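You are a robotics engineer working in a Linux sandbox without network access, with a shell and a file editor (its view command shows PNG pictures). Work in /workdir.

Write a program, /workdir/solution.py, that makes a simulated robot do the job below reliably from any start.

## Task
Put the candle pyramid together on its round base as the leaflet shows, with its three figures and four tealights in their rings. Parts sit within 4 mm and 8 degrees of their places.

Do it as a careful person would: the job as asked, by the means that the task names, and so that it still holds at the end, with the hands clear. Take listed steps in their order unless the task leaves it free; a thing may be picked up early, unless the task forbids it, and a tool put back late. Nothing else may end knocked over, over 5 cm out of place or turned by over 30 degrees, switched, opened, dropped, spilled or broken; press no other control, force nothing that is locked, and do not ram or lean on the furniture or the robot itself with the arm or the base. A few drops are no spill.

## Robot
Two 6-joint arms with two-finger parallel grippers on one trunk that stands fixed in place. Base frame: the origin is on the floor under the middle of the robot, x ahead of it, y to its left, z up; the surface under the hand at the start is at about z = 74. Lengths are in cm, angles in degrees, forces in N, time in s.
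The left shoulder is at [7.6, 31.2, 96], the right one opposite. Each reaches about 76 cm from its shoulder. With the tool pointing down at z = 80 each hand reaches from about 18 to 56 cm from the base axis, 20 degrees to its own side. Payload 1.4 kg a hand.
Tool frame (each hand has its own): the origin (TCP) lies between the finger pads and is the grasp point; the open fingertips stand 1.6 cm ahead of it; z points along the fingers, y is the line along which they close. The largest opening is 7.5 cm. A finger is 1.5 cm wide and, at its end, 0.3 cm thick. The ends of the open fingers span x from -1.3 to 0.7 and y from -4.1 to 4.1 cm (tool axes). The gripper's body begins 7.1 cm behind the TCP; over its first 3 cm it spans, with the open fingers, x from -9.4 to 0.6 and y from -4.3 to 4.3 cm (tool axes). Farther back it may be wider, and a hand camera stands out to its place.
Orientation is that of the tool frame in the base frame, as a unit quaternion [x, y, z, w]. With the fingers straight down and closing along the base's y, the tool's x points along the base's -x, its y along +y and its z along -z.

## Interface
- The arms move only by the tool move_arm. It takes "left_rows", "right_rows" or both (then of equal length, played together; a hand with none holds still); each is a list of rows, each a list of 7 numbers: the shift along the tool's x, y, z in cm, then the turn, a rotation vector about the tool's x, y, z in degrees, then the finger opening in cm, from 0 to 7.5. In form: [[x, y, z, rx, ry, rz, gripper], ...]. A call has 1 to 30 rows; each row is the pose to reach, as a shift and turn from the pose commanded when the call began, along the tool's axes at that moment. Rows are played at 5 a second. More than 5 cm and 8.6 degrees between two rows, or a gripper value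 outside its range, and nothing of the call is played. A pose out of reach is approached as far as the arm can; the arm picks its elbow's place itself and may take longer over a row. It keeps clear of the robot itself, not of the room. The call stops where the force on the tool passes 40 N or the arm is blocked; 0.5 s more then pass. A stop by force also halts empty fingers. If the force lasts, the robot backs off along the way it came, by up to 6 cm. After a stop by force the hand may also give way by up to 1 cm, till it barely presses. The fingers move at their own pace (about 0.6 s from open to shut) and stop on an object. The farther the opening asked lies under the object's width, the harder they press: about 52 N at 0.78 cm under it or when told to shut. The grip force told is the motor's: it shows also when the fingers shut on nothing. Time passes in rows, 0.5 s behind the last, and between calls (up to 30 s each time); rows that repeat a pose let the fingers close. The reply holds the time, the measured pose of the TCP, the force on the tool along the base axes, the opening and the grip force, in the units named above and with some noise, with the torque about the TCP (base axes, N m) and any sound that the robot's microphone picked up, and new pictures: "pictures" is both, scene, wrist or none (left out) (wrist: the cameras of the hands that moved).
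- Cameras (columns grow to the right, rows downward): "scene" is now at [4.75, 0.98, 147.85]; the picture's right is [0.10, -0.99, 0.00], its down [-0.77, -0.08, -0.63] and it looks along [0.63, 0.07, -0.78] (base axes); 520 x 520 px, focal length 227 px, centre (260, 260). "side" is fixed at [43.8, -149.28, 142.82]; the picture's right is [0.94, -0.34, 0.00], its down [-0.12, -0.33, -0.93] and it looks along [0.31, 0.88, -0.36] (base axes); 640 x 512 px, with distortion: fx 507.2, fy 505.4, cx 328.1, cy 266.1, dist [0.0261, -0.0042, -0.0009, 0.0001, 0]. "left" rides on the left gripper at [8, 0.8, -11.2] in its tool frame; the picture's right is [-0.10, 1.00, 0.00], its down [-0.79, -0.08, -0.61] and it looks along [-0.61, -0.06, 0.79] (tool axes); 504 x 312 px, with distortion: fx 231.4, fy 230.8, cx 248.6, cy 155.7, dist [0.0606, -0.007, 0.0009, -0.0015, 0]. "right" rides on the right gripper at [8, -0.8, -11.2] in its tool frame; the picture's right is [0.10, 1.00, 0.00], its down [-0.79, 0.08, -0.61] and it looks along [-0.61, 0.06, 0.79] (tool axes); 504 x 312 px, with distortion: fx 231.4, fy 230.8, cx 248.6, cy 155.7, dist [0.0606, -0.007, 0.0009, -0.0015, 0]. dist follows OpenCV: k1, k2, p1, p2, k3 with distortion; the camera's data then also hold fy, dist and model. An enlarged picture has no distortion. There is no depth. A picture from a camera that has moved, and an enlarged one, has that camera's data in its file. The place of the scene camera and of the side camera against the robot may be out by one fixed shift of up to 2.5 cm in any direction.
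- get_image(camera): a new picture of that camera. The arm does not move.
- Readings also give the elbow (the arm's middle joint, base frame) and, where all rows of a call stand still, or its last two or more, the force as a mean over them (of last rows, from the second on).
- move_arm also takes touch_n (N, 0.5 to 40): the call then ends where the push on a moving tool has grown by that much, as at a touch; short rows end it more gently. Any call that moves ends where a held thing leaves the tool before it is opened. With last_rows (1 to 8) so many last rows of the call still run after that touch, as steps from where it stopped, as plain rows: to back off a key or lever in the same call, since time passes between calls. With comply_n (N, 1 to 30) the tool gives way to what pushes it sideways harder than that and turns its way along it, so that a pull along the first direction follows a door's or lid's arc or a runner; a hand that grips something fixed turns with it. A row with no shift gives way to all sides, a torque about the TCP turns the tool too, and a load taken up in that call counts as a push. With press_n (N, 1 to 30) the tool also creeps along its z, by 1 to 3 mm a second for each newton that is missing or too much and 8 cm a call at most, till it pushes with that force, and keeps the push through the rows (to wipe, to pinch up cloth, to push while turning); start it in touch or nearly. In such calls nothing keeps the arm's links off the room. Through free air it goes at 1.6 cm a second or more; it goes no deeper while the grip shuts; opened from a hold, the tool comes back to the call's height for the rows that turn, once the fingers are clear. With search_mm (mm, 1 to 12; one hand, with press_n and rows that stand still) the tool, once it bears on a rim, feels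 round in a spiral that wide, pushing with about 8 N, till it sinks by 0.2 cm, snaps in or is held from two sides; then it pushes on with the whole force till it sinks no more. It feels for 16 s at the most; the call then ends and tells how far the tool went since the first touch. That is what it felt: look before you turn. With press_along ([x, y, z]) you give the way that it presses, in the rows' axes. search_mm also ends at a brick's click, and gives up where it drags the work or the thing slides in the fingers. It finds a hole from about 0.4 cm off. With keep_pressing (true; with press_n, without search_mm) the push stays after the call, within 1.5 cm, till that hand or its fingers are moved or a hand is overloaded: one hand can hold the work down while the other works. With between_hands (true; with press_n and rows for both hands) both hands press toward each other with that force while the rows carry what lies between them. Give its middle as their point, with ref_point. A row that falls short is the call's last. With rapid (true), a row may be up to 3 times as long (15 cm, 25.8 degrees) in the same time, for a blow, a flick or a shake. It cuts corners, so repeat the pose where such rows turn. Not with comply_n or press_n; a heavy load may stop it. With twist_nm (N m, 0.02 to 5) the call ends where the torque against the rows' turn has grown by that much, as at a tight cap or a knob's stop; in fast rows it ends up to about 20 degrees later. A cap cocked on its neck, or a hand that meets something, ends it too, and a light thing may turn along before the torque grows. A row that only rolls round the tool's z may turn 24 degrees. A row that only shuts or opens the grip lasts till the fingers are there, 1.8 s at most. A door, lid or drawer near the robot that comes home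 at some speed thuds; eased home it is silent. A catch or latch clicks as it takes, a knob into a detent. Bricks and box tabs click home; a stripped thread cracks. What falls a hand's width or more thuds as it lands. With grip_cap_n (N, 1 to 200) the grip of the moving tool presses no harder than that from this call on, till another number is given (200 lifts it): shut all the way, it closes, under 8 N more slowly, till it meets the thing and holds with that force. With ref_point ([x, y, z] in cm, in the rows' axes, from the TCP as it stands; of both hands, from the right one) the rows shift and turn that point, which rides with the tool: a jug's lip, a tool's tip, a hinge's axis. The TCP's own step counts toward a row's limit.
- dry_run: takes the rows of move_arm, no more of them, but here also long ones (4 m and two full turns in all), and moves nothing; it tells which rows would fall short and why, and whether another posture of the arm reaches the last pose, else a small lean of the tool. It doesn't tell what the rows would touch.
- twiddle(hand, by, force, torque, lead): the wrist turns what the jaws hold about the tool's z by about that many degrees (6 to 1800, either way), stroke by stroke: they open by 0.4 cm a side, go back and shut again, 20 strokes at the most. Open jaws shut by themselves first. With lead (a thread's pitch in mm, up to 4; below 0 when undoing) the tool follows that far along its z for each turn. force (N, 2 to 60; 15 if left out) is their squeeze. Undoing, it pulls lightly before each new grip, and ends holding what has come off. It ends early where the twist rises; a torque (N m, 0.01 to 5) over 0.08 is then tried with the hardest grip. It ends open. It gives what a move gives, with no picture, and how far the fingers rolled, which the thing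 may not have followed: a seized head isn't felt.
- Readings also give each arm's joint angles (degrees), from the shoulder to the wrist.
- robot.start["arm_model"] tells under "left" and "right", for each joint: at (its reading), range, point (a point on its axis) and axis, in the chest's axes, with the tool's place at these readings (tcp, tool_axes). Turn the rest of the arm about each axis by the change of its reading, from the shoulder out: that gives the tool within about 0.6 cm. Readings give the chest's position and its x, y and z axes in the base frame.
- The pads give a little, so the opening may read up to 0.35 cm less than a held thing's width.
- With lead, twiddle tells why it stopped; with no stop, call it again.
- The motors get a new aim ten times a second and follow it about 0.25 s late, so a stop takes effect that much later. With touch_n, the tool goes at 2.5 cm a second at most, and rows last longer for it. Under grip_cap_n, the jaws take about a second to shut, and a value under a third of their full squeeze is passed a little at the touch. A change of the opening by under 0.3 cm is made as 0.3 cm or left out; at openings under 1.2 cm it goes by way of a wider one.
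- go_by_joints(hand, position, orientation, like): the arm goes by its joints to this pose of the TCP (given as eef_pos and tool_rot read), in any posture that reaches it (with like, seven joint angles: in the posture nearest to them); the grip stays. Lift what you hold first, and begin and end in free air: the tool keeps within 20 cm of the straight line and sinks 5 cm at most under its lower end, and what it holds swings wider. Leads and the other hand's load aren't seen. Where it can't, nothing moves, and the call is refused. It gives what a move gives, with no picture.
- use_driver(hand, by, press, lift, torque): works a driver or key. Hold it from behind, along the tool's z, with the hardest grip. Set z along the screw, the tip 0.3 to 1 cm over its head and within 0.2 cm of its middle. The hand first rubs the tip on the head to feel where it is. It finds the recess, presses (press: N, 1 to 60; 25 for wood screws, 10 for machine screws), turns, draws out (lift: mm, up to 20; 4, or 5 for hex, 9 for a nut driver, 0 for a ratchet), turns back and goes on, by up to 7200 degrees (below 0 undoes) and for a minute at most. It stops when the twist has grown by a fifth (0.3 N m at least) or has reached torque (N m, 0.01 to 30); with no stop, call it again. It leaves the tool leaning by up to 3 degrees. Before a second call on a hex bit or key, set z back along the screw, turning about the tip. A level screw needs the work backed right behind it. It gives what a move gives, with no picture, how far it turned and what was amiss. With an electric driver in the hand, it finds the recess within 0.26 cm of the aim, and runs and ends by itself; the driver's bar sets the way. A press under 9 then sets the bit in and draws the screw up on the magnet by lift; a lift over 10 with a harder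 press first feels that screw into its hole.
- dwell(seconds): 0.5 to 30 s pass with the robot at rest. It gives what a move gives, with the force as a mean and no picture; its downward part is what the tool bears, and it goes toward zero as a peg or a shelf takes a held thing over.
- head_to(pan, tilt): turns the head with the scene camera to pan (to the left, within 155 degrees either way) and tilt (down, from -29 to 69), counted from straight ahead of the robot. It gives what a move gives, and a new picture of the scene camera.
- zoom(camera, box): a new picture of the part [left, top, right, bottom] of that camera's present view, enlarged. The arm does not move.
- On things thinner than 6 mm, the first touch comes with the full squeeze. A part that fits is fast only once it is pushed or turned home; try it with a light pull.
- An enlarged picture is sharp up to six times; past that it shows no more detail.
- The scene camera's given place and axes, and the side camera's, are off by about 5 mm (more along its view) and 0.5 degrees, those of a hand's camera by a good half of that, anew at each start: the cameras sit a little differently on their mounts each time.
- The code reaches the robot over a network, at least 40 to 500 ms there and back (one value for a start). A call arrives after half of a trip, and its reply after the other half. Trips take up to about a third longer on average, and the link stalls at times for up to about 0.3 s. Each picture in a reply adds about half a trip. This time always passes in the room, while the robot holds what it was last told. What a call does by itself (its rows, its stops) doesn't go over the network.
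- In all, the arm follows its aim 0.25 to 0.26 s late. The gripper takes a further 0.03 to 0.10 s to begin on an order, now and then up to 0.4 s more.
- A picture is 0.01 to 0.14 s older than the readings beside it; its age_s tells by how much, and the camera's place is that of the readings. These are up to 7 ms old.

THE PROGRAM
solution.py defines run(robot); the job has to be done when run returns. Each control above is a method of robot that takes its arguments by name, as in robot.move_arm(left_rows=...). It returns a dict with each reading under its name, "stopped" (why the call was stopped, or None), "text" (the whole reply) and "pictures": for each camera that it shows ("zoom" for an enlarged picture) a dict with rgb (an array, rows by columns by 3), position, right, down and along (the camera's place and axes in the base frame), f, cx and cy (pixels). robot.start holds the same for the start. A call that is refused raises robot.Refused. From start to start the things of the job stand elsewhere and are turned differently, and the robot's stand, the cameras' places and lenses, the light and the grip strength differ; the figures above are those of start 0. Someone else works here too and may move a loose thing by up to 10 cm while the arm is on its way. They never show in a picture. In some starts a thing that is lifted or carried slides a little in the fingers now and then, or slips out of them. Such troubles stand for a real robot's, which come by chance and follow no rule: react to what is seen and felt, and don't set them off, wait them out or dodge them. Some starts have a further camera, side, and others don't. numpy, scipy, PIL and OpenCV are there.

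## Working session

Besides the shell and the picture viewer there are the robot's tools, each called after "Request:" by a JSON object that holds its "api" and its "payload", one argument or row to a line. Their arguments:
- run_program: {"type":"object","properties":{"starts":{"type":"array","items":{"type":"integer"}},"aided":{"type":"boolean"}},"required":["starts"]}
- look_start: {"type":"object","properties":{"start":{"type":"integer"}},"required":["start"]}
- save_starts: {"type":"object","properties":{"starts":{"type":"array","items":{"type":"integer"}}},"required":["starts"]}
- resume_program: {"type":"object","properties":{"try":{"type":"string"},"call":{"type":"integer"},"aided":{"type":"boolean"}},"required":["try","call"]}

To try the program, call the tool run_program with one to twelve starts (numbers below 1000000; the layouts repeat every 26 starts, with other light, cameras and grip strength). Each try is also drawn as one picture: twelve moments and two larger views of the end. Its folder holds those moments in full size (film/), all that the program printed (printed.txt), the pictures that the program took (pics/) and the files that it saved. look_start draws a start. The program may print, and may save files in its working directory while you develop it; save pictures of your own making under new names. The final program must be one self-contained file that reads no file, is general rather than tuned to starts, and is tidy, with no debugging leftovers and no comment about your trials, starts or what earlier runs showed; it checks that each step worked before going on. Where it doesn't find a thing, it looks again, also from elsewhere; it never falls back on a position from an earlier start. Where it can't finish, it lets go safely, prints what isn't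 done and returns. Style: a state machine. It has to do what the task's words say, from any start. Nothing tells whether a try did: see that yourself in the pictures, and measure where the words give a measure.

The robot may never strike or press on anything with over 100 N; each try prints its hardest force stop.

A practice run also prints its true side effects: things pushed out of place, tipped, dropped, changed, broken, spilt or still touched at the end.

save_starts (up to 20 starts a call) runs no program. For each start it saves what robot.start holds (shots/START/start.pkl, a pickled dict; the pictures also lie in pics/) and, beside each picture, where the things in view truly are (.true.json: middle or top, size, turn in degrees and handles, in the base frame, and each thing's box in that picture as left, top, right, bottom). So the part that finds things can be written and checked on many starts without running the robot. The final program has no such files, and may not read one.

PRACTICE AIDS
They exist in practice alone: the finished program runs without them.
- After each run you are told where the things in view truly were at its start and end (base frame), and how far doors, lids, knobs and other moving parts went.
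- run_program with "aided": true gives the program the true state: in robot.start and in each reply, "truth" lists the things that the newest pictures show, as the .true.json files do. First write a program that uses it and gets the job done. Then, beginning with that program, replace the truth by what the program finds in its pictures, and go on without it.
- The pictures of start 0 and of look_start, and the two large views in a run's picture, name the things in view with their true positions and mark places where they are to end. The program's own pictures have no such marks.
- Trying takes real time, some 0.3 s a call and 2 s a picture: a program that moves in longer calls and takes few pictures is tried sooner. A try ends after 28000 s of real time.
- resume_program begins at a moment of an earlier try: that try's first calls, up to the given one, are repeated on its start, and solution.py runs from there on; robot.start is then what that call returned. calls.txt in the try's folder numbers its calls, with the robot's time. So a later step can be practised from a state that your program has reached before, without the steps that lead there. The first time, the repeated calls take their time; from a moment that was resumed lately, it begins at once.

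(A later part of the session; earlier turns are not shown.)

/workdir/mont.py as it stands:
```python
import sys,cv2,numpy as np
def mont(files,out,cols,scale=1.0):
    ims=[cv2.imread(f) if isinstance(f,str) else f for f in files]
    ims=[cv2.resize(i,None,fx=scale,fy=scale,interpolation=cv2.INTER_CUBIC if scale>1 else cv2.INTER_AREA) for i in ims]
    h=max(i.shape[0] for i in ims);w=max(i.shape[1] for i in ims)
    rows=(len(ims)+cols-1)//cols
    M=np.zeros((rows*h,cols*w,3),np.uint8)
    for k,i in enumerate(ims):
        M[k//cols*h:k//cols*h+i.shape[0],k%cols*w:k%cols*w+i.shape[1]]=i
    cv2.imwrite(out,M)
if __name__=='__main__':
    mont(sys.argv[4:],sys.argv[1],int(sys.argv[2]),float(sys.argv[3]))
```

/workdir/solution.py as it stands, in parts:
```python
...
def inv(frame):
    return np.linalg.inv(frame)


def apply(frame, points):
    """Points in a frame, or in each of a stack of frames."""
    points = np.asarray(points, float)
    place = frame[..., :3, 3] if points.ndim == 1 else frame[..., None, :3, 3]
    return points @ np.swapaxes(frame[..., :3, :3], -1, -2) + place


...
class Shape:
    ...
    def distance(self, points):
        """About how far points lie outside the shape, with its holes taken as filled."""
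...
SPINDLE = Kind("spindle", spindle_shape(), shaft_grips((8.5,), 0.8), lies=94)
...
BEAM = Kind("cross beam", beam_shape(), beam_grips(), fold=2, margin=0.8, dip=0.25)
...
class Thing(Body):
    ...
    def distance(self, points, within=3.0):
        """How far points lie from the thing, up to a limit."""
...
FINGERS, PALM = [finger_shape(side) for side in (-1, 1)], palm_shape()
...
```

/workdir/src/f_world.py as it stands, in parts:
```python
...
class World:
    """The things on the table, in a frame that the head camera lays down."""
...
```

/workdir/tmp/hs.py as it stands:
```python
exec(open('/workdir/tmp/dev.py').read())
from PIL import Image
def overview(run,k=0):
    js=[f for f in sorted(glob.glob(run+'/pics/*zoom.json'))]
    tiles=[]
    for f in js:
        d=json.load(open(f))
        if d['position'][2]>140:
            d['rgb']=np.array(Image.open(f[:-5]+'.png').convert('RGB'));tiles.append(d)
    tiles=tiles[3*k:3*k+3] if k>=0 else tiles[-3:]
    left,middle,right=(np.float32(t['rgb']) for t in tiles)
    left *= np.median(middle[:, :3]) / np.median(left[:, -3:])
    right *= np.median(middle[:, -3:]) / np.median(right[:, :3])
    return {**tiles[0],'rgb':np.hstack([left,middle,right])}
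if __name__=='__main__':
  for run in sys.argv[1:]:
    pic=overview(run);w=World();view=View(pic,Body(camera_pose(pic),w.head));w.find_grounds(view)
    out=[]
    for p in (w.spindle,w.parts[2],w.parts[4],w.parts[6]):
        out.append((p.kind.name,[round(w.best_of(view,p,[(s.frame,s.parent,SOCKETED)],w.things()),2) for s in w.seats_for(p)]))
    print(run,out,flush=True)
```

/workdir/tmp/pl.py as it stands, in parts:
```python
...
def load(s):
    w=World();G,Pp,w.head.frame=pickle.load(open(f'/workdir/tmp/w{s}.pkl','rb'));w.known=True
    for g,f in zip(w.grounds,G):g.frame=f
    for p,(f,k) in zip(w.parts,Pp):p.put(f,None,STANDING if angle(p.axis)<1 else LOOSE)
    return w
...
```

View /workdir/tmp/a.png

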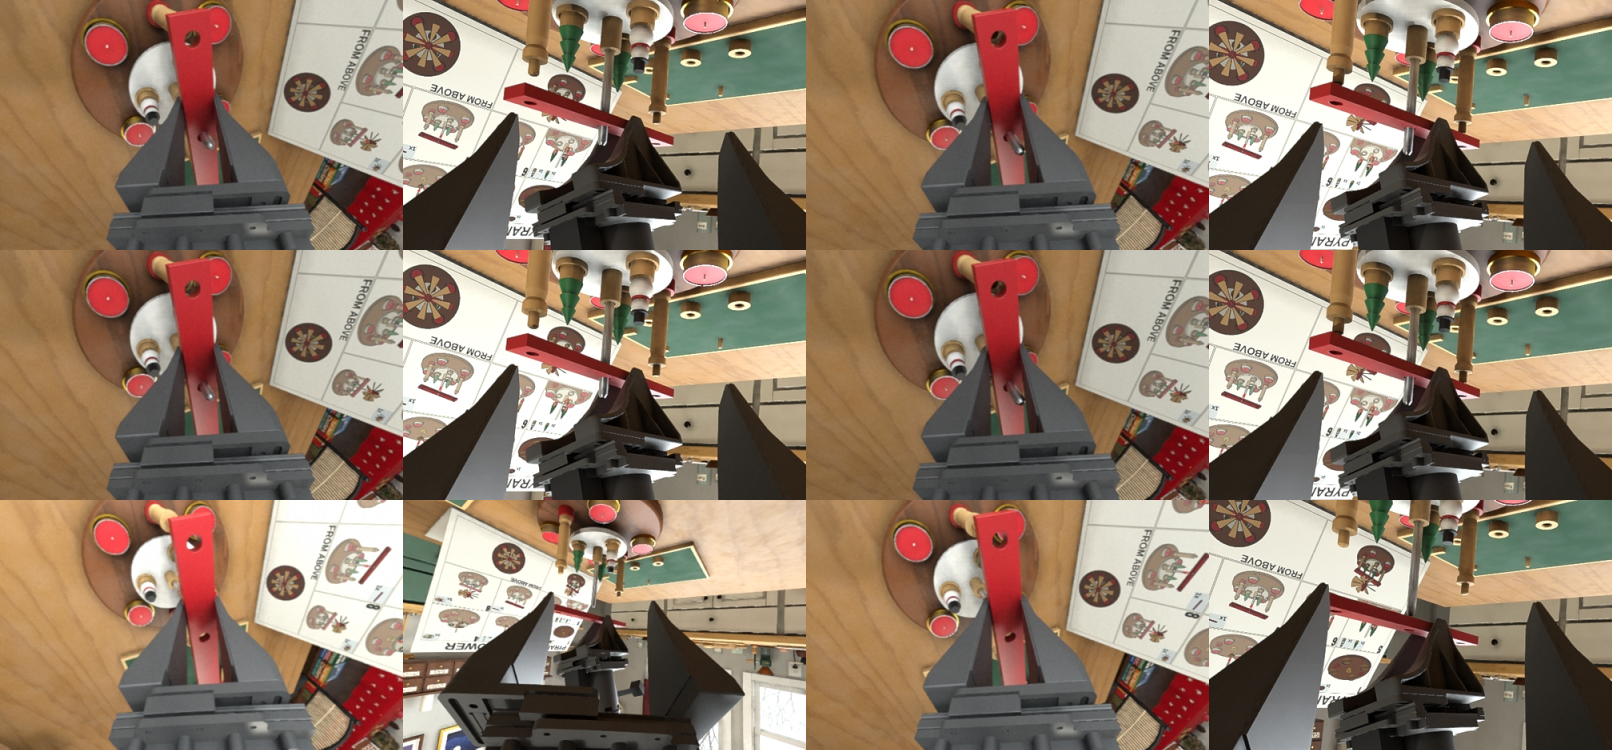

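```bash
cd /workdir && P=runs/022_start22/pics; python - <<'E'
from PIL import Image
P='/workdir/runs/022_start22/pics/'
print(Image.open(P+'471_zoom.png').size)
E
python mont.py tmp/a.png 3 1.3 $P/436_left.png $P/441_left.png $P/447_zoom.png $P/448_zoom.png $P/458_zoom.png $P/459_zoom.png $P/461_zoom.png $P/462_zoom.png $P/432_left.png; cat $P/471_zoom.json; cat src/z_debug.py | head -120; cat src/h_arm.py
```

```text
(504, 313)
{"position": [49.37, 24.06, 98.06], "right": [0.9446, -0.1123, 0.3086], "down": [-0.2728, -0.7916, 0.5468], "along": [0.1829, -0.6007, -0.7783], "f": 240.8, "cx": 246.5, "cy": 153.7, "age_s": 0.121}

# ================================================================ DEBUG
import time as _time, pickle as _pickle, traceback as _tb, os as _os
np.set_printoptions(precision=2, suppress=True, linewidth=200)
_N = [0, 0]
_TRUTH = {}
_NAMES = {'tealight': 'tealight', 'spindle': 'spindle', 'turntable': 'turntable', 'fir': 'fir', 'snowman': 'snowman',
          'pillar': 'pyramid pillar', 'cross beam': 'beam', 'fan wheel': 'wooden fan'}
STOP_AFTER = __STOP__


class _Robot:
    def __init__(self, robot):
        self.r, self.start, self.Refused = robot, robot.start, robot.Refused
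        self.truth = self.last = None

    def __getattr__(self, name):
        def call(**kw):
            _N[0] += 1
            reply = getattr(self.r, name)(**kw)
            _N[1] += len(reply.get('pictures', {}))
            for t in reply.get('truth', ()):
                _TRUTH.setdefault(t['name'], [])
            if 'truth' in reply and reply.get('pictures'):
                self.truth = reply['truth']
            self.last = reply if 'clock' in reply else getattr(self, 'last', None)
            if reply.get('stopped'):
                print('   STOPPED', reply['text'][:300])
            for line in reply.get('text', '').split('\n'):
                if 'sound' in line.lower() or 'short' in line.lower():
                    print('   TEXT', line[:200])
            return reply
        return call


def _name(w, t):
    return t.kind.name[:4] if isinstance(t, Part) else 'base' if t is w.base else 'brd'


def _draw(view, sights):
    im = np.ascontiguousarray(np.clip(view.rgb, 0, 255).astype(np.uint8)[..., ::-1])
    for s in sights:
        if s.view is view and len(s.edges):
            s.support()
            for p, b in zip(s.pixels, s.borne):
                x, y = np.rint(p).astype(int)
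                if 0 <= x < im.shape[1] and 0 <= y < im.shape[0]:
                    im[y, x] = (255, 255, 0) if b > .5 else (255, 0, 255)
    return im


_measure = Rig.measure
def _measure_d(self, views, *a, **k):
    w = self.world
    before = {t: t.local for t in w.things()}
    tools = {arm: arm.tool.frame for arm in self.arms}
    try:
        _pickle.dump(_freeze(self, views), open('m%04d.pkl' % _N[0], 'wb'))
    except Exception as e:
        print('nofreeze', e)
    out = _measure(self, views, *a, **k)
    s = '    [%d] look ' % _N[0]
    for arm in self.arms:
        if any(v.camera is arm.camera for v in views):
            d = offset(tools[arm], arm.tool.frame)
            s += '%s %.2f/%.1f ' % (arm.side[0].upper(), norm(d[:3]), np.degrees(norm(d[3:])))
    s += ' '.join('%s %.2f(%.2f)' % (_name(w, t).upper(), v, norm(t.local[:3, 3] - before[t][:3, 3])) if t in a else '%s %.0f' % (_name(w, t)[:2], 100 * v) for t, v in out.items())
    print(s)
    sights = [Sight(v, t, w.things() + self.hands(), 400) for v in views for t in out]
    cv2.imwrite('m%04d.jpg' % _N[0], np.hstack([cv2.resize(_draw(v, sights), (504, 312)) for v in views]), [1, 92])
    return out
Rig.measure = _measure_d


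def _freeze(rig, views):
    w = rig.world
    bodies = w.grounds + w.parts + [a.tool for a in rig.arms]
    idx = lambda b: bodies.index(b) if b in bodies else None
    return dict(things=[(t.local, idx(t.parent), t.doubt, getattr(t, 'found', True), w.seats.index(t.seat) if getattr(t, 'seat', None) in w.seats else None) for t in w.grounds + w.parts],
                arms=[dict(error=a.error.copy(), covariance=a.covariance.copy(), read=a.read, aim=a.aim, gap=a.gap, opening=a.opening, lag=a.lag, width=a.width,
                           tool=a.tool.local, camera=a.camera.local, load=idx(a.load)) for a in rig.arms],
                head=w.head.frame,
                views=[dict(arm=[v.camera is a.camera for a in rig.arms].index(True), rgb=cv2.imencode('.png', np.clip(v.rgb + .5, 0, 255).astype(np.uint8))[1], focal=v.focal, centre=v.centre, dist=v.dist) for v in views])


_settle = Rig.settle
def _settle_d(self, arm, goal, points, play, *a, **k):
    n, local = _N[0], apply(inv(arm.tool.frame), points)
    _settle(self, arm, goal, points, play, *a, **k)
    print('    [%d] settle x%d miss %s lag %s' % (_N[0], _N[0] - n, (apply(arm.tool.frame, local) - apply(goal, local))[0], arm.lag * [1, 1, 1, 57, 57, 57]))
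Rig.settle = _settle_d

_watch = Job.watch
def _watch_d(self, *a, **k):
    try:
        return _watch(self, *a, **k)
    finally:
        d = offset(pose(self.seat.place, swing(UP, self.seat.frame[:3, 2]) @ self.turn), self.part.frame)
        s = '        part-seat %s tilt %s' % (d[:3], np.degrees(d[3:]).round(1))
        T = getattr(self.rig.robot, 'truth', None)
        if T:
            b = [t for t in T if 'base' in t['name']]
            c = [t for t in T if _NAMES[self.part.kind.name] in t['name']]
            if b and c:
                mine = self.part.middle - self.world.base.middle
                t = min(c, key=lambda t: norm(np.array(t['centre']) - b[0]['centre'] - mine))
                s += ' | seen-true %s true tilt %s' % (mine - (np.array(t['centre']) - b[0]['centre']), t['tilt'])
        print(s)
Job.watch = _watch_d

_wiggle = Rig.wiggle
def _wiggle_d(self, *a, **k):
    print('    [%d] wiggle at height %.2f' % (_N[0], _JOB[0].height()), _JOB[0].part.place - _JOB[0].seat.place)
    _wiggle(self, *a, **k)
    print('       -> %.2f' % _JOB[0].height())
Rig.wiggle = _wiggle_d
_JOB = []




# ---------------------------------------------------------------- an arm with its gripper and camera

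def finger_shape(side):
    levels = [(1.58, 0.58, -0.66, 0.26), (-0.8, 0.51, -2.42, 0.75), (-3.8, 0.6, -5.3, 1.9), (-5.5, 0.6, -9.6, 2.55),
              (-7.1, 0.6, -9.6, 2.55)]
    rims = [[(x, side * y, z) for x in (back, front) for y in (0.01, thick)] for z, back, front, thick in levels]
    shape = Shape(0.06).hull(rims[0] + rims[1], DARK, drawn=lambda a, b: max(a[2], b[2]) > 0)
    for near, far in zip(rims[1:], rims[2:]):
        shape.hull(near + far, drawn=lambda a, b: False)
    return shape


def palm_shape():
    shape = Shape(1.0).turned([(0, -21.5), (7.8, -21.5), (7.8, -14), (2.85, -14), (2.85, -9), (0, -9)], at=(-4.4, 0))
    for low, high in (((-9.5, -4.3, -10), (0.6, 4.3, -6.9)), ((-2, -1.2, -12.8), (8, 1.2, -11.8))):
        shape.hull(block(low, high))
    return shape


def cloud(shape):
    """Points all over a shape's surface, closer together toward the fingertips."""
    grid = np.mgrid[-10:11:1.0, -4:4.1:1.0, -10:2:1.0].reshape(3, -1).T
    points = np.vstack([shape.skin, grid[np.abs(shape.distance(grid) + 0.2) < 0.5]])
    cells = np.where(points[:, 2:] > -1, 0.1, np.where(points[:, 2:] > -7.5, 1.0, 2.0))
    return points[np.unique(np.c_[np.rint(points / cells), cells], axis=0, return_index=True)[1]]


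FINGERS, PALM = [finger_shape(side) for side in (-1, 1)], palm_shape()
LENS = block((7.7, -1.9, -13.2), (9.9, 1.9, -11.0))
CLOUDS = [cloud(FINGERS[0]), cloud(FINGERS[1]), np.vstack([cloud(PALM), LENS, LENS * (1, 0, 1)])]
GRIPPER = np.vstack(CLOUDS)
SPREADS = np.concatenate([np.tile((0, side / 2, 0), (len(points), 1)) for side, points in zip((-1, 1, 0), CLOUDS)])

# What sets the true tool apart from the read one: the joints' zeros, a twist of the tool,
# the place and heading of the world's frame, and a rest that changes along the way.
DEGREE = np.radians(1)
WAYWARD = np.r_[[0.15] * 3, [0.4 * DEGREE] * 3] ** 2
ERRORS = np.r_[np.radians([0.5, 0.5, 0.7, 1.2, 1.5, 1.5]), [0.3] * 3, [1.5 * DEGREE] * 3, 1.5, 1.5, 0.4, 0.5 * DEGREE] ** 2
MOST_LAG = np.r_[[1.2] * 3, [3 * DEGREE] * 3]


class Arm:
    def __init__(self, side, reply):
        self.side, self.sign = side, 1 if side == "left" else -1
        self.shoulder = np.array(reply["chest position"]) + (6, 30 * self.sign, 0)
        self.error, self.covariance = np.zeros(22), np.diag(np.r_[ERRORS, WAYWARD])
        self.tool = Body(np.eye(4))
        self.camera = Body(np.eye(4), self.tool)
        self.things = [Thing(shape, parent=self.tool) for shape in (*FINGERS, PALM)]
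        self.read = self.aim = self.reading(reply)
        self.opening, self.lag = reply[side + "_finger_gap"], np.zeros(6)
        self.lens = self.load = None
        self.width = 0.0
        self.note(reply)

    def reading(self, reply):
        return pose(reply[self.side + "_eef_pos"], Rotation.from_quat(reply[self.side + "_tool_rot"]).as_matrix())

    def note(self, reply):
        """Takes in new readings; what was learnt on the spot fades with the way from it."""
        read = self.reading(reply)
        way = offset(self.read, read)
        keep = np.r_[np.ones(16), np.full(6, np.exp(-norm(way[:3]) / 40 - norm(way[3:]) / 1.2))]
        self.error *= keep
        self.covariance = self.covariance * np.outer(keep, keep) + np.diag(np.r_[np.zeros(16), WAYWARD] * (1 - keep ** 2))
        self.read, self.gap, self.angles = read, reply[self.side + "_finger_gap"], list(reply[self.side + "_joint angles"])
        self.tool.local = self.truth(read)
        for finger, side in zip(self.things, (-1, 1)):
            finger.local = pose((0, side * self.gap / 2, 0))

    def motions(self, read):
        """How the tool moves with each joint."""
        places, axes, _ = chain(self.shoulder, joints_for(self.shoulder, read))
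        return np.vstack([np.cross(axes, read[:3, 3] - places).T, axes.T])

    def basis(self, read):
        turn, swivel = read[:3, :3], np.r_[np.cross(UP, read[:3, 3] - (50, 0, 0)), UP]
        return np.column_stack([self.motions(read), block_diag(turn, turn), np.eye(6)[:, :3], swivel, np.eye(6)])

    def truth(self, read):
        return moved(read, self.basis(read) @ self.error)

    def reading_for(self, tool):
        read = moved(tool, offset(self.tool.frame, self.read))
        for _ in range(3):
            read = moved(read, offset(self.truth(read), tool))
        return read

    def doubt(self):
        self.covariance[16:, 16:] += np.diag(0.05 * WAYWARD)
        basis = self.basis(self.read)
        return basis @ self.covariance @ basis.T

    def learn(self, left):
        """Takes in where a picture has put the tool, and the doubt that it left."""
        basis = self.basis(self.read)
        doubt = basis @ self.covariance @ basis.T
        gain = self.covariance @ basis.T @ np.linalg.inv(doubt)
        self.error += gain @ (offset(self.read, self.tool.frame) - basis @ self.error)
        self.covariance -= gain @ (doubt - left) @ gain.T

    def joints(self, tools):
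        plain = tools @ inv(moved(np.eye(4), self.error[6:12]))
        return joints_for(self.shoulder + self.error[12:15], plain) - self.error[:6]

    def links(self, tool):
        """Points along the arm from its elbow to its wrist."""
        places = chain(self.shoulder + self.error[12:15], self.joints(tool))[0]
        return np.vstack([np.linspace(places[2], places[3], 6), places[4]])

    def tools(self, joints):
        plain = np.array([chain(self.shoulder + self.error[12:15], q + self.error[:6])[2] for q in joints])
        return plain @ moved(np.eye(4), self.error[6:12])
```

View /workdir/tmp/a.png

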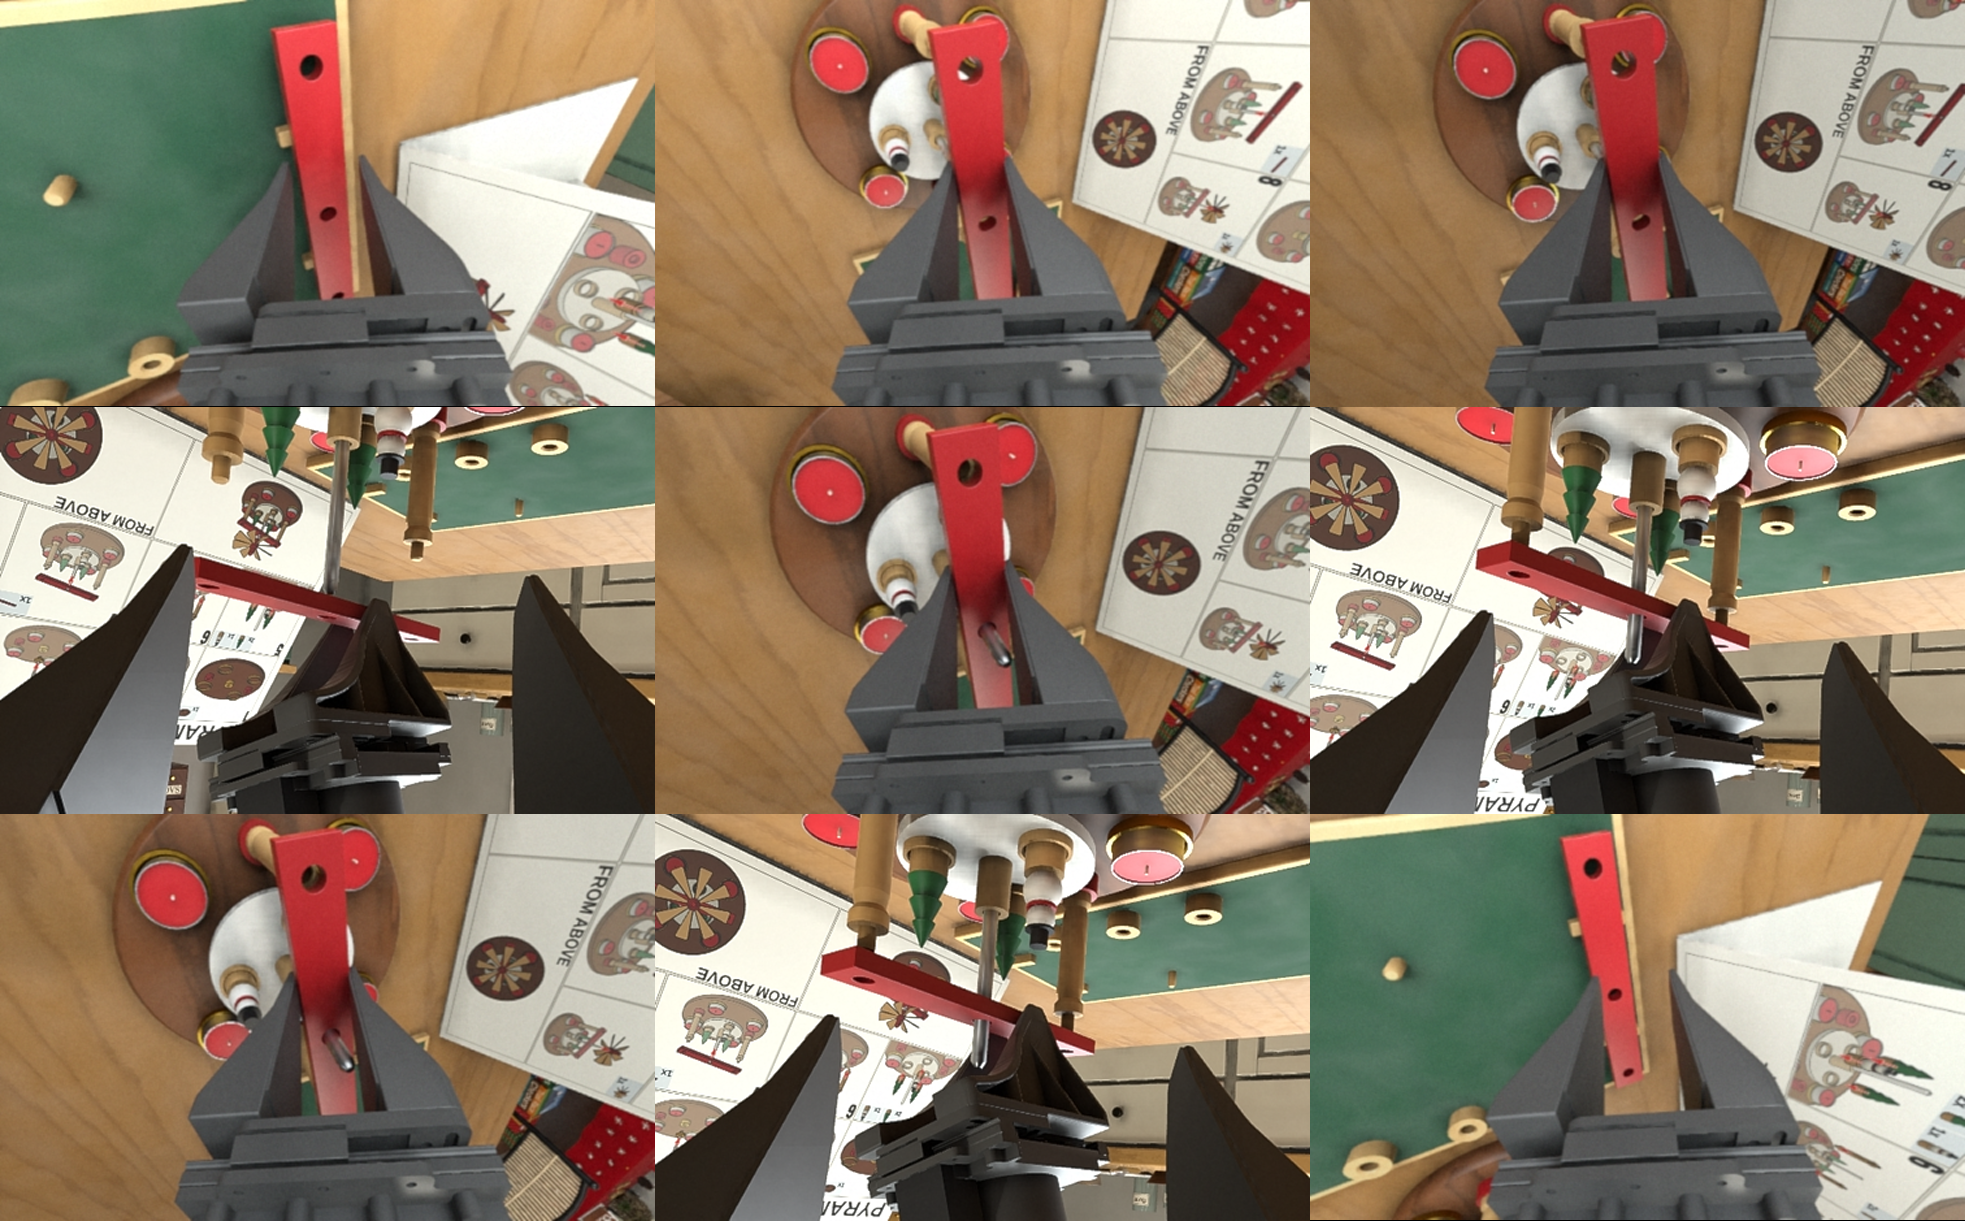

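```bash
cd /workdir && cat > tmp/bh.py <<'E'
exec(open('/workdir/solution.py').read())
w=World()
seat=[s for s in w.seats if s.kind is BEAM][0]; sp=[s for s in w.seats if s.kind is SPINDLE][0]
print(seat.local[:3,3],seat.gates,seat.play,sp.local[:3,3])
zz=np.arange(0,13.3,.1);pts=np.array([(0.395*np.cos(a),0.395*np.sin(a),z) for z in zz[zz<13.05] for a in np.radians(range(0,360,30))])+sp.local[:3,3]-seat.local[:3,3]
for k,(tool,wd,c) in enumerate(BEAM.holds):
    out=[]
    for h in (1.1,0.5,0):
        p=apply(inv(tool),pts-(0,0,h))
        out.append(min(FINGERS[i].distance((p-(0,s*wd/2,0)).astype(np.float32)).min() for i,s in((0,-1),(1,1))))
    print(k,tool[:3,3].round(2),round(wd,2),c,np.round(out,2))
E
OMP_NUM_THREADS=1 python tmp/bh.py; sed -n 1,236p src/f_world.py; for r in runs/02[0-2]_start*; do python - $r <<'E'
import sys,glob,json
r=sys.argv[1]
o=[]
for f in sorted(glob.glob(r+'/pics/*_left.json')):
    j=json.load(open(f))
    if j['position'][0]>56 and j['along'][1]<-.4: o.append((f.split('/')[-1][:3],j['position'],j['right'][2]))
print(r,o[-1:])
E
done
```

```text
[ 0.   0.  10.5] [4.7, 1.1] 0.08 [0.  0.  1.9]
0 [0.  3.  1.8] 2.4 0 [0.82 0.82 0.82]
1 [-0.39  3.    1.53] 2.56 1.8 [-0.   -0.26 -0.43]
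2 [-0.51  3.    1.59] 2.56 7 [-0.05 -0.39 -0.61]
3 [-0.    3.23  1.78] 2.4 0 [0.82 0.82 0.82]
4 [-0.39  3.2   1.51] 2.56 1.8 [ 0.32  0.05 -0.22]
5 [-0.5   3.22  1.57] 2.56 7 [ 0.39  0.08 -0.17]
6 [0.  6.2 1.8] 2.4 0 [1.96 1.54 1.21]
7 [-0.39  6.2   1.53] 2.56 1.8 [1.93 1.54 1.21]
8 [-0.51  6.2   1.59] 2.56 7 [2.04 1.66 1.35]
9 [-0.    6.43  1.78] 2.4 0 [2.98 2.64 2.37]
10 [-0.39  6.4   1.51] 2.56 1.8 [2.94 2.62 2.36]
11 [-0.5   6.42  1.57] 2.56 7 [3.05 2.74 2.49]


# ---------------------------------------------------------------- the table and what is on it

SEEN = 0.55


class Trouble(Exception):
    """Something is not as expected."""


class World:
    """The things on the table, in a frame that the head camera lays down."""

    def __init__(self):
        self.base, self.boards = Thing(base_shape()), [Thing(board_shape(holders)) for holders in (True, False)]
        self.grounds = [self.base] + self.boards
        self.parts = [Part(kind) for kind in (SPINDLE, TURNTABLE, PILLAR, PILLAR, BEAM, FAN, *[TEALIGHT] * 4, SNOWMAN, FIR, FIR)]
        self.spindle, self.turntable = self.parts[:2]
        self.head = Body(np.eye(4))
        self.known = False
        self.seats = [
            *[Seat(TEALIGHT, self.base, (*RINGS[k], BASE_TOP + 0.04), [0.56], 0.07, ring=True) for k in (1, 2, 0, 3)],
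            Seat(SPINDLE, self.base, (0, 0, SOCKET_TOP - FOOT), [FOOT]),
            Seat(TURNTABLE, self.spindle, (0, 0, 1.65), [11.65]),
            *[Seat(kind, self.turntable, (*NESTS[k], PLATE_TOP), [0.47], 0.045, ring=True, press=0.05)
              for kind, k in ((FIR, 2), (FIR, 0), (SNOWMAN, 1))],
            *[Seat(PILLAR, self.base, (*at, SOCKET_TOP - FOOT), [FOOT]) for at in SOCKETS],
            Seat(BEAM, self.base, (0, 0, 10.5), [4.7, 1.1], 0.08, SOCKETS),
            Seat(FAN, self.spindle, (0, 0, 11.55), [1.75])]

    def things(self, *but):
        return [thing for thing in self.grounds + [p for p in self.parts if p.found] if thing not in but]

    def sitter(self, seat):
        return next((part for part in self.parts if part.found and part.seat is seat), None)

    def open_seats(self):
        return [seat for seat in self.seats if not self.sitter(seat)]

    def seats_for(self, part):
        """The open seats for such a part whose carriers are in their places."""
        return [seat for seat in self.open_seats() if seat.kind is part.kind
                and (seat.parent is self.base or (seat.parent.found and seat.parent.seat))]

    def book(self, part):
        """Notes a part as seated if it is."""
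        for seat in self.seats_for(part):
            aside, over, tilt = seat.miss(part)
            if aside < 0.25 and over < 0.25 and tilt < 5:
                turn = heading(seat.frame[:3, :3].T @ part.frame[:3, 0])
                turn = wrap(turn, 360 / part.kind.fold) if part.kind.fold else 0
                part.put(seat.frame @ pose(turn=spin(turn)), seat.parent, SPINNING if part.kind.fold > 2 else SOCKETED, seat)

    def relax(self):
        """Seated parts give way under a push, and stand upright in their places again after it."""
        for part in self.parts:
            if part.found and part.seat:
                part.local = part.seat.local @ pose(turn=spin(heading(part.local[:3, 0])))

    def floor(self, points):
        """The height of the flat top under points."""
        height = np.full(len(points), TABLE)
        for board in self.boards:
            height[np.all(np.abs(apply(inv(board.frame), points)[:, :2]) < (14.25, 10.5), 1)] = TABLE + 1
        height[np.linalg.norm(points[:, :2] - self.base.place[:2], axis=1) < 10.8] = TABLE + BASE_TOP
        return height

    def rest(self, part, eye):
        """Slides a part along the line of sight till it rests on what is under it."""
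        upright = angle(part.axis) < 1
        skin, ray = apply(part.frame, np.zeros((1, 3)) if upright else part.shape.skin), unit(part.middle - eye)
        slides = (skin[:, 2].min() - TABLE - np.arange(BASE_TOP, -0.01, -0.04)) / max(-ray[2], 0.2)
        points = (skin + slides[:, None, None] * ray).reshape(-1, 3)
        touching = np.any((points[:, 2] <= self.floor(points) + 0.01).reshape(len(slides), -1), 1)
        part.frame = shifted(part.frame, slides[np.argmax(touching)] * ray)

    def on_level(self, part):
        """Whether an upright part has the same flat top all round its foot."""
        foot = part.shape.skin[part.shape.skin[:, 2] < 0.01]
        return np.ptp(self.floor(apply(part.frame, foot + 0.3 * unit(foot)))) == 0

    # ------------------------------------------------------------ finding things with the head camera

    def survey(self, picture, hands):
        """Finds all that a picture of the whole table shows; hands are things that may be in the way."""
        view = View(picture, Body(camera_pose(picture), self.head))
        self.relax()
        self.find_grounds(view)
        free = [part for part in self.parts if not any(part.follows(hand.parent) for hand in hands)]
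        for part in free:
            if part.found:
                self.book(part)
                part.found = self.confirm(view, part, hands)
        self.find([part for part in free if not part.found], view, hands)

    def find(self, parts, view, hands):
        for part in parts:
            self.find_at_home(view, part, hands)
        for lying in (False, True):
            for part in parts:
                if not part.found:
                    self.find_anywhere(view, part, hands, lying)

    def find_grounds(self, view):
        flat = spread((0.5, 0.5, 0.01), (0.02, 0.02, 2))
        if self.known:
            fit([Sight(view, board, self.things()) for board in self.boards], {view.camera: spread((0.1,) * 3, (0.1,) * 3)})
        for thing, sides in zip(self.grounds, ((-16, 26), (10, 52), (-42, 0))):
            if not self.known or self.match(view, thing, flat, self.things()) < 0.55:
                others = self.things() if self.known else []
                turns = range(-90, 90, 12) if thing is self.base else range(-12, 13, 6)
                tries = self.sweep(view, thing, [spin(turn) for turn in turns], sides, TABLE)
                if self.best_of(view, thing, [(frame, None, flat) for frame in tries[:4]], others) < 0.4:
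                    raise Trouble("the base and its two boards are not all in view")
        if not self.known:
            free = spread((0.01, 0.01, 1.5), (0.5, 0.5, 0.01))
            for _ in range(2):
                fit([Sight(view, thing) for thing in self.grounds], {view.camera: free, **dict.fromkeys(self.grounds, 4 * flat)},
                    (5, 3, 1.8, 1.2, 0.8), scanned=())
            self.head.frame = view.camera.frame @ inv(view.read)
            view.camera.local, self.known = view.read, True
        if abs(heading(self.base.frame[:3, 0])) > 90:
            self.base.frame = self.base.frame @ pose(turn=spin(180))

    def match(self, view, thing, doubt, others):
        """Fits one thing to a picture, and tells how well it fits."""
        sight = Sight(view, thing, others, 300)
        fit([sight], {thing: doubt})
        self.share = sight.share
        return sight.support()

    def best_of(self, view, thing, guesses, others):
        """Leaves a thing at the guess (frame, parent, doubt) that fits best."""
        best = 0.0, thing.local, thing.parent, thing.doubt
        for frame, thing.parent, doubt in guesses:
            thing.frame = frame
            support = self.match(view, thing, doubt, others) * min(1, self.share / 0.25)
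            if support > best[0]:
                best = support, thing.local, thing.parent, doubt
        _, thing.local, thing.parent, doubt = best
        if isinstance(thing, Part):
            thing.doubt = doubt
        return best[0]

    def sweep(self, view, thing, turns, sides, height):
        """The frames, best first, at which the outline of a thing shows on the table."""
        cell = np.pad(np.mgrid[-7:7:0.35, -7:7:0.35].reshape(2, -1).T, ((0, 0), (0, 1)))
        probe, found = Thing(thing.shape), []
        for turn in turns:
            lowest = (thing.shape.skin @ turn[2]).min()
            for x in (26, 38, 50, 62):
                for y in np.arange(sides[0] + 7, sides[1] + 7, 14):
                    probe.frame = pose(np.append((x, y) - (turn @ thing.shape.middle)[:2], height - lowest), turn)
                    sight = Sight(view, probe, most=150)
                    if sight.share < 0.2:
                        continue
                    shifts = view.project(probe.middle + cell) - view.project(probe.middle)
                    score = sight.score(shifts[None], 4) / (sight.weight.sum() + 3)
                    for _ in range(3):
                        best = np.argmax(score)
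                        found.append((score[best], shifted(probe.frame, cell[best])))
                        score[np.linalg.norm(cell - cell[best], axis=1) < 2] = 0
        return [frame for _, frame in sorted(found, key=lambda item: -item[0])]

    def confirm(self, view, part, hands):
        """Whether a part is still where it was; one that is hidden is taken to be."""
        was = part.local
        others = self.things() + hands
        share = Sight(view, part, others).share
        if share < (0.3 if part.seat else 0.12):
            return True
        seen = self.match(view, part, part.doubt, others) > (0.25 if part.seat and share < 0.36 else SEEN - 0.1)
        part.local = was
        return seen

    def find_at_home(self, view, part, hands):
        """Looks for a part at its seats, and where its board holds it."""
        others = self.things() + hands
        for seat in self.seats_for(part):
            guesses = [(seat.frame @ pose(turn=turn), seat.parent, SOCKETED) for turn in part.kind.turns(False)]
            if self.best_of(view, part, guesses[:1] if part.kind is BEAM else guesses, others) > SEEN:
                part.found, part.seat = True, seat
                return
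        board = self.boards[0]
        homes = {SPINDLE: [(*HOLDERS[0], 1.1)], PILLAR: [(*at, 1.1) for at in HOLDERS[1:]], BEAM: [(11.8, 0, 1.8)]}
        guesses = [(board.frame @ pose(at), board, STANDING if part.kind is BEAM else SOCKETED) for at in homes.get(part.kind, ())]
        part.seat, guesses = None, [guess for guess in guesses if self.vacant(view, part, guess[0])]
        part.found = self.best_of(view, part, guesses, others) > SEEN

    def vacant(self, view, part, frame):
        """Whether no other part stands at a frame, or shows there and looks the same."""
        middle = apply(frame, part.shape.middle)
        ray = unit(middle - view.camera.place)
        return not any(other.distance(middle[None])[0] < 0.2 or
                       (other.kind is part.kind and norm(np.cross(other.middle - middle, ray)) < 1.2)
                       for other in self.things(part, *self.grounds))

    def resting(self, view, part, middle, turn):
        """A guess at a part that shows at middle and rests, so turned, on the top under it."""
        probe = Thing(part.shape, pose(middle - turn @ part.shape.middle, turn))
        self.rest(probe, view.camera.place)
        if angle(probe.axis) > 1:
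            return probe.frame, None, spread((0.4, 0.4, 0.1), (4, 4, 10))
        if part.kind is TEALIGHT and not self.on_level(probe):
            return probe.frame, None, spread((0.4, 0.4, 0.1), (12, 12, 3))
        return probe.frame, None, spread((0.4, 0.4, 0.02), (0.2, 0.2, 6))

    def find_anywhere(self, view, part, hands, lying):
        guesses = []
        sides = (self.boards[1].place[1] - 26, self.boards[0].place[1] + 26)
        for frame in self.sweep(view, part, part.kind.turns(lying), sides, TABLE + 0.6)[:60]:
            guess = self.resting(view, part, apply(frame, part.shape.middle), frame[:3, :3])
            fresh = all(norm(offset(other[0], guess[0]) * (1, 1, 0, 2, 2, 2)) > 0.8 for other in guesses)
            if fresh and self.vacant(view, part, guess[0]) and len(guesses) < (8 if lying else 4):
                guesses.append(guess)
        if self.best_of(view, part, guesses, self.things() + hands) > SEEN - 0.1:
            part.found = self.find_posture(view, part, hands)

    def find_posture(self, view, part, hands):
        """Tries the ways in which a part may rest about where it shows; standing is the likeliest."""
        others, middle = self.things() + hands, part.middle
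        turns = part.kind.turns(False)[:1] if part.kind.lies else []
        guesses = [(part.frame, None, part.doubt)] + [self.resting(view, part, middle, turn) for turn in turns]
        support = self.best_of(view, part, guesses, others)
        if support < 0.85 and part.kind.lies:
            standing, guesses = part.frame, [self.resting(view, part, middle, turn) for turn in part.kind.turns(True)]
            if self.best_of(view, part, guesses, others) < support + 0.08:
                part.frame = standing
        if self.match(view, part, 0.1 * STANDING, others) < SEEN:
            return False
        if angle(part.axis) < 7:
            part.frame = pose(part.place, swing(part.axis, UP) @ part.frame[:3, :3])
        self.rest(part, view.camera.place)
        part.put(part.frame, None, STANDING if angle(part.axis) < 1 and self.on_level(part) else LOOSE)
        return True
runs/020_start13 [('415', [64.08, 37.81, 87.39], 0.3071)]
runs/020_start14 [('530', [63.34, 45.92, 89.31], 0.3432)]
runs/020_start15 [('516', [62.75, 46.21, 88.96], 0.3457)]
runs/020_start16 [('438', [62.67, 41.29, 89.22], 0.3528)]
runs/021_start17 [('491', [64.24, 45.02, 89.14], 0.3259)]
runs/021_start18 [('566', [63.08, 50.58, 88.63], 0.3345)]
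runs/021_start19 []
runs/021_start20 [('461', [62.27, 46.05, 89.34], 0.3629)]
runs/022_start21 [('446', [62.51, 50.59, 89.95], 0.3742)]
runs/022_start22 [('436', [63.84, 47.63, 88.59], 0.3012)]
runs/022_start23 [('499', [65.43, 40.31, 89.96], 0.3412)]
runs/022_start45 [('599', [64.81, 54.24, 89.66], 0.3725)]
```

```bash
cd /workdir && cat tmp/p19.py; for r in runs/02[0-2]_start*; do python - $r <<'E'
import sys,glob,json
import numpy as np
r=sys.argv[1]
fs=sorted(glob.glob(r+'/pics/*_left.json'))
k=[i for i,f in enumerate(fs) if json.load(open(f))['position'][0]>56 and json.load(open(f))['along'][1]<-.4]
if k:
    j=json.load(open(fs[k[-1]]))
    R=np.array([j['right'],j['down'],j['along']]).T@np.array([[-0.10,1,0],[-.79,-.08,-.61],[-.61,-.06,.79]])
    print(r,(np.array(j['position'])-R@[8,.8,-11.2]).round(1),R[:,2].round(2))
E
done
```

```text
exec(open('/workdir/tmp/hs.py').read().split("if __name__")[0])
exec(open('/workdir/tmp/pl.py').read().split("if __name__")[0].split('\n',1)[1])
run=sys.argv[1];pic=overview(run);w=World();w.survey(pic,[])
true=np.array(eval(sys.argv[2]));print('base',w.base.place,[p.kind.name for p in w.parts if not p.found])
for a in arms:a.error[12:14]=w.base.place[:2]-true
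for seat in w.seats:
    for again in (0,1):
        c=[(route(w,arms,p,seat.frame),p) for p in w.parts if p.kind is seat.kind and not p.seat]
        (cost,leg,stop),p=min(c,key=lambda c:c[0][0])
        print(seat.kind.name,round(cost,1),leg[1] and (leg[1].arm.side,leg[2],desc(leg[1].best(*leg[2:])[0]),stop is not None),flush=True)
        if np.isfinite(cost):break
        b=w.boards[0]
        for at in HOLDERS:
            o=Options(w,arms[0],Part(HOLDER),b.frame@pose((*at,1)),HOLDER.holds);print('  holder',o.least.ravel(),desc(o.best(np.argmin(o.least),0)[0]))
        b.frame=shifted(b.frame,(-DRAW,0,0))
    p.put(seat.frame,seat.parent,SOCKETED,seat)
for at in HOLDERS:
    o=Options(w,arms[0],Part(HOLDER),w.boards[0].frame@pose((*at,1)),HOLDER.holds);print('  holder',o.least.ravel(),desc(o.best(np.argmin(o.least),0)[0]))
runs/020_start13 [66.2 28.3 77.7] [ 0.29 -0.14 -0.94]
runs/020_start14 [66.1 38.  78.4] [ 0.35  0.   -0.94]
runs/020_start15 [65.9 38.2 78.2] [ 0.35  0.   -0.94]
runs/020_start16 [65.9 33.3 78.5] [ 0.35  0.   -0.93]
runs/021_start17 [66.7 36.8 78.3] [ 0.33 -0.02 -0.94]
runs/021_start18 [66.1 42.6 77.8] [ 0.34  0.   -0.94]
runs/021_start20 [65.9 38.2 78.6] [ 0.36  0.02 -0.93]
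runs/022_start21 [66.1 43.  79. ] [ 0.38  0.04 -0.92]
runs/022_start22 [66.1 39.5 77.7] [ 0.3  -0.02 -0.95]
runs/022_start23 [67.6 32.6 78.7] [ 0.35  0.01 -0.93]
runs/022_start45 [67.3 46.2 78.8] [ 0.38 -0.02 -0.92]
```

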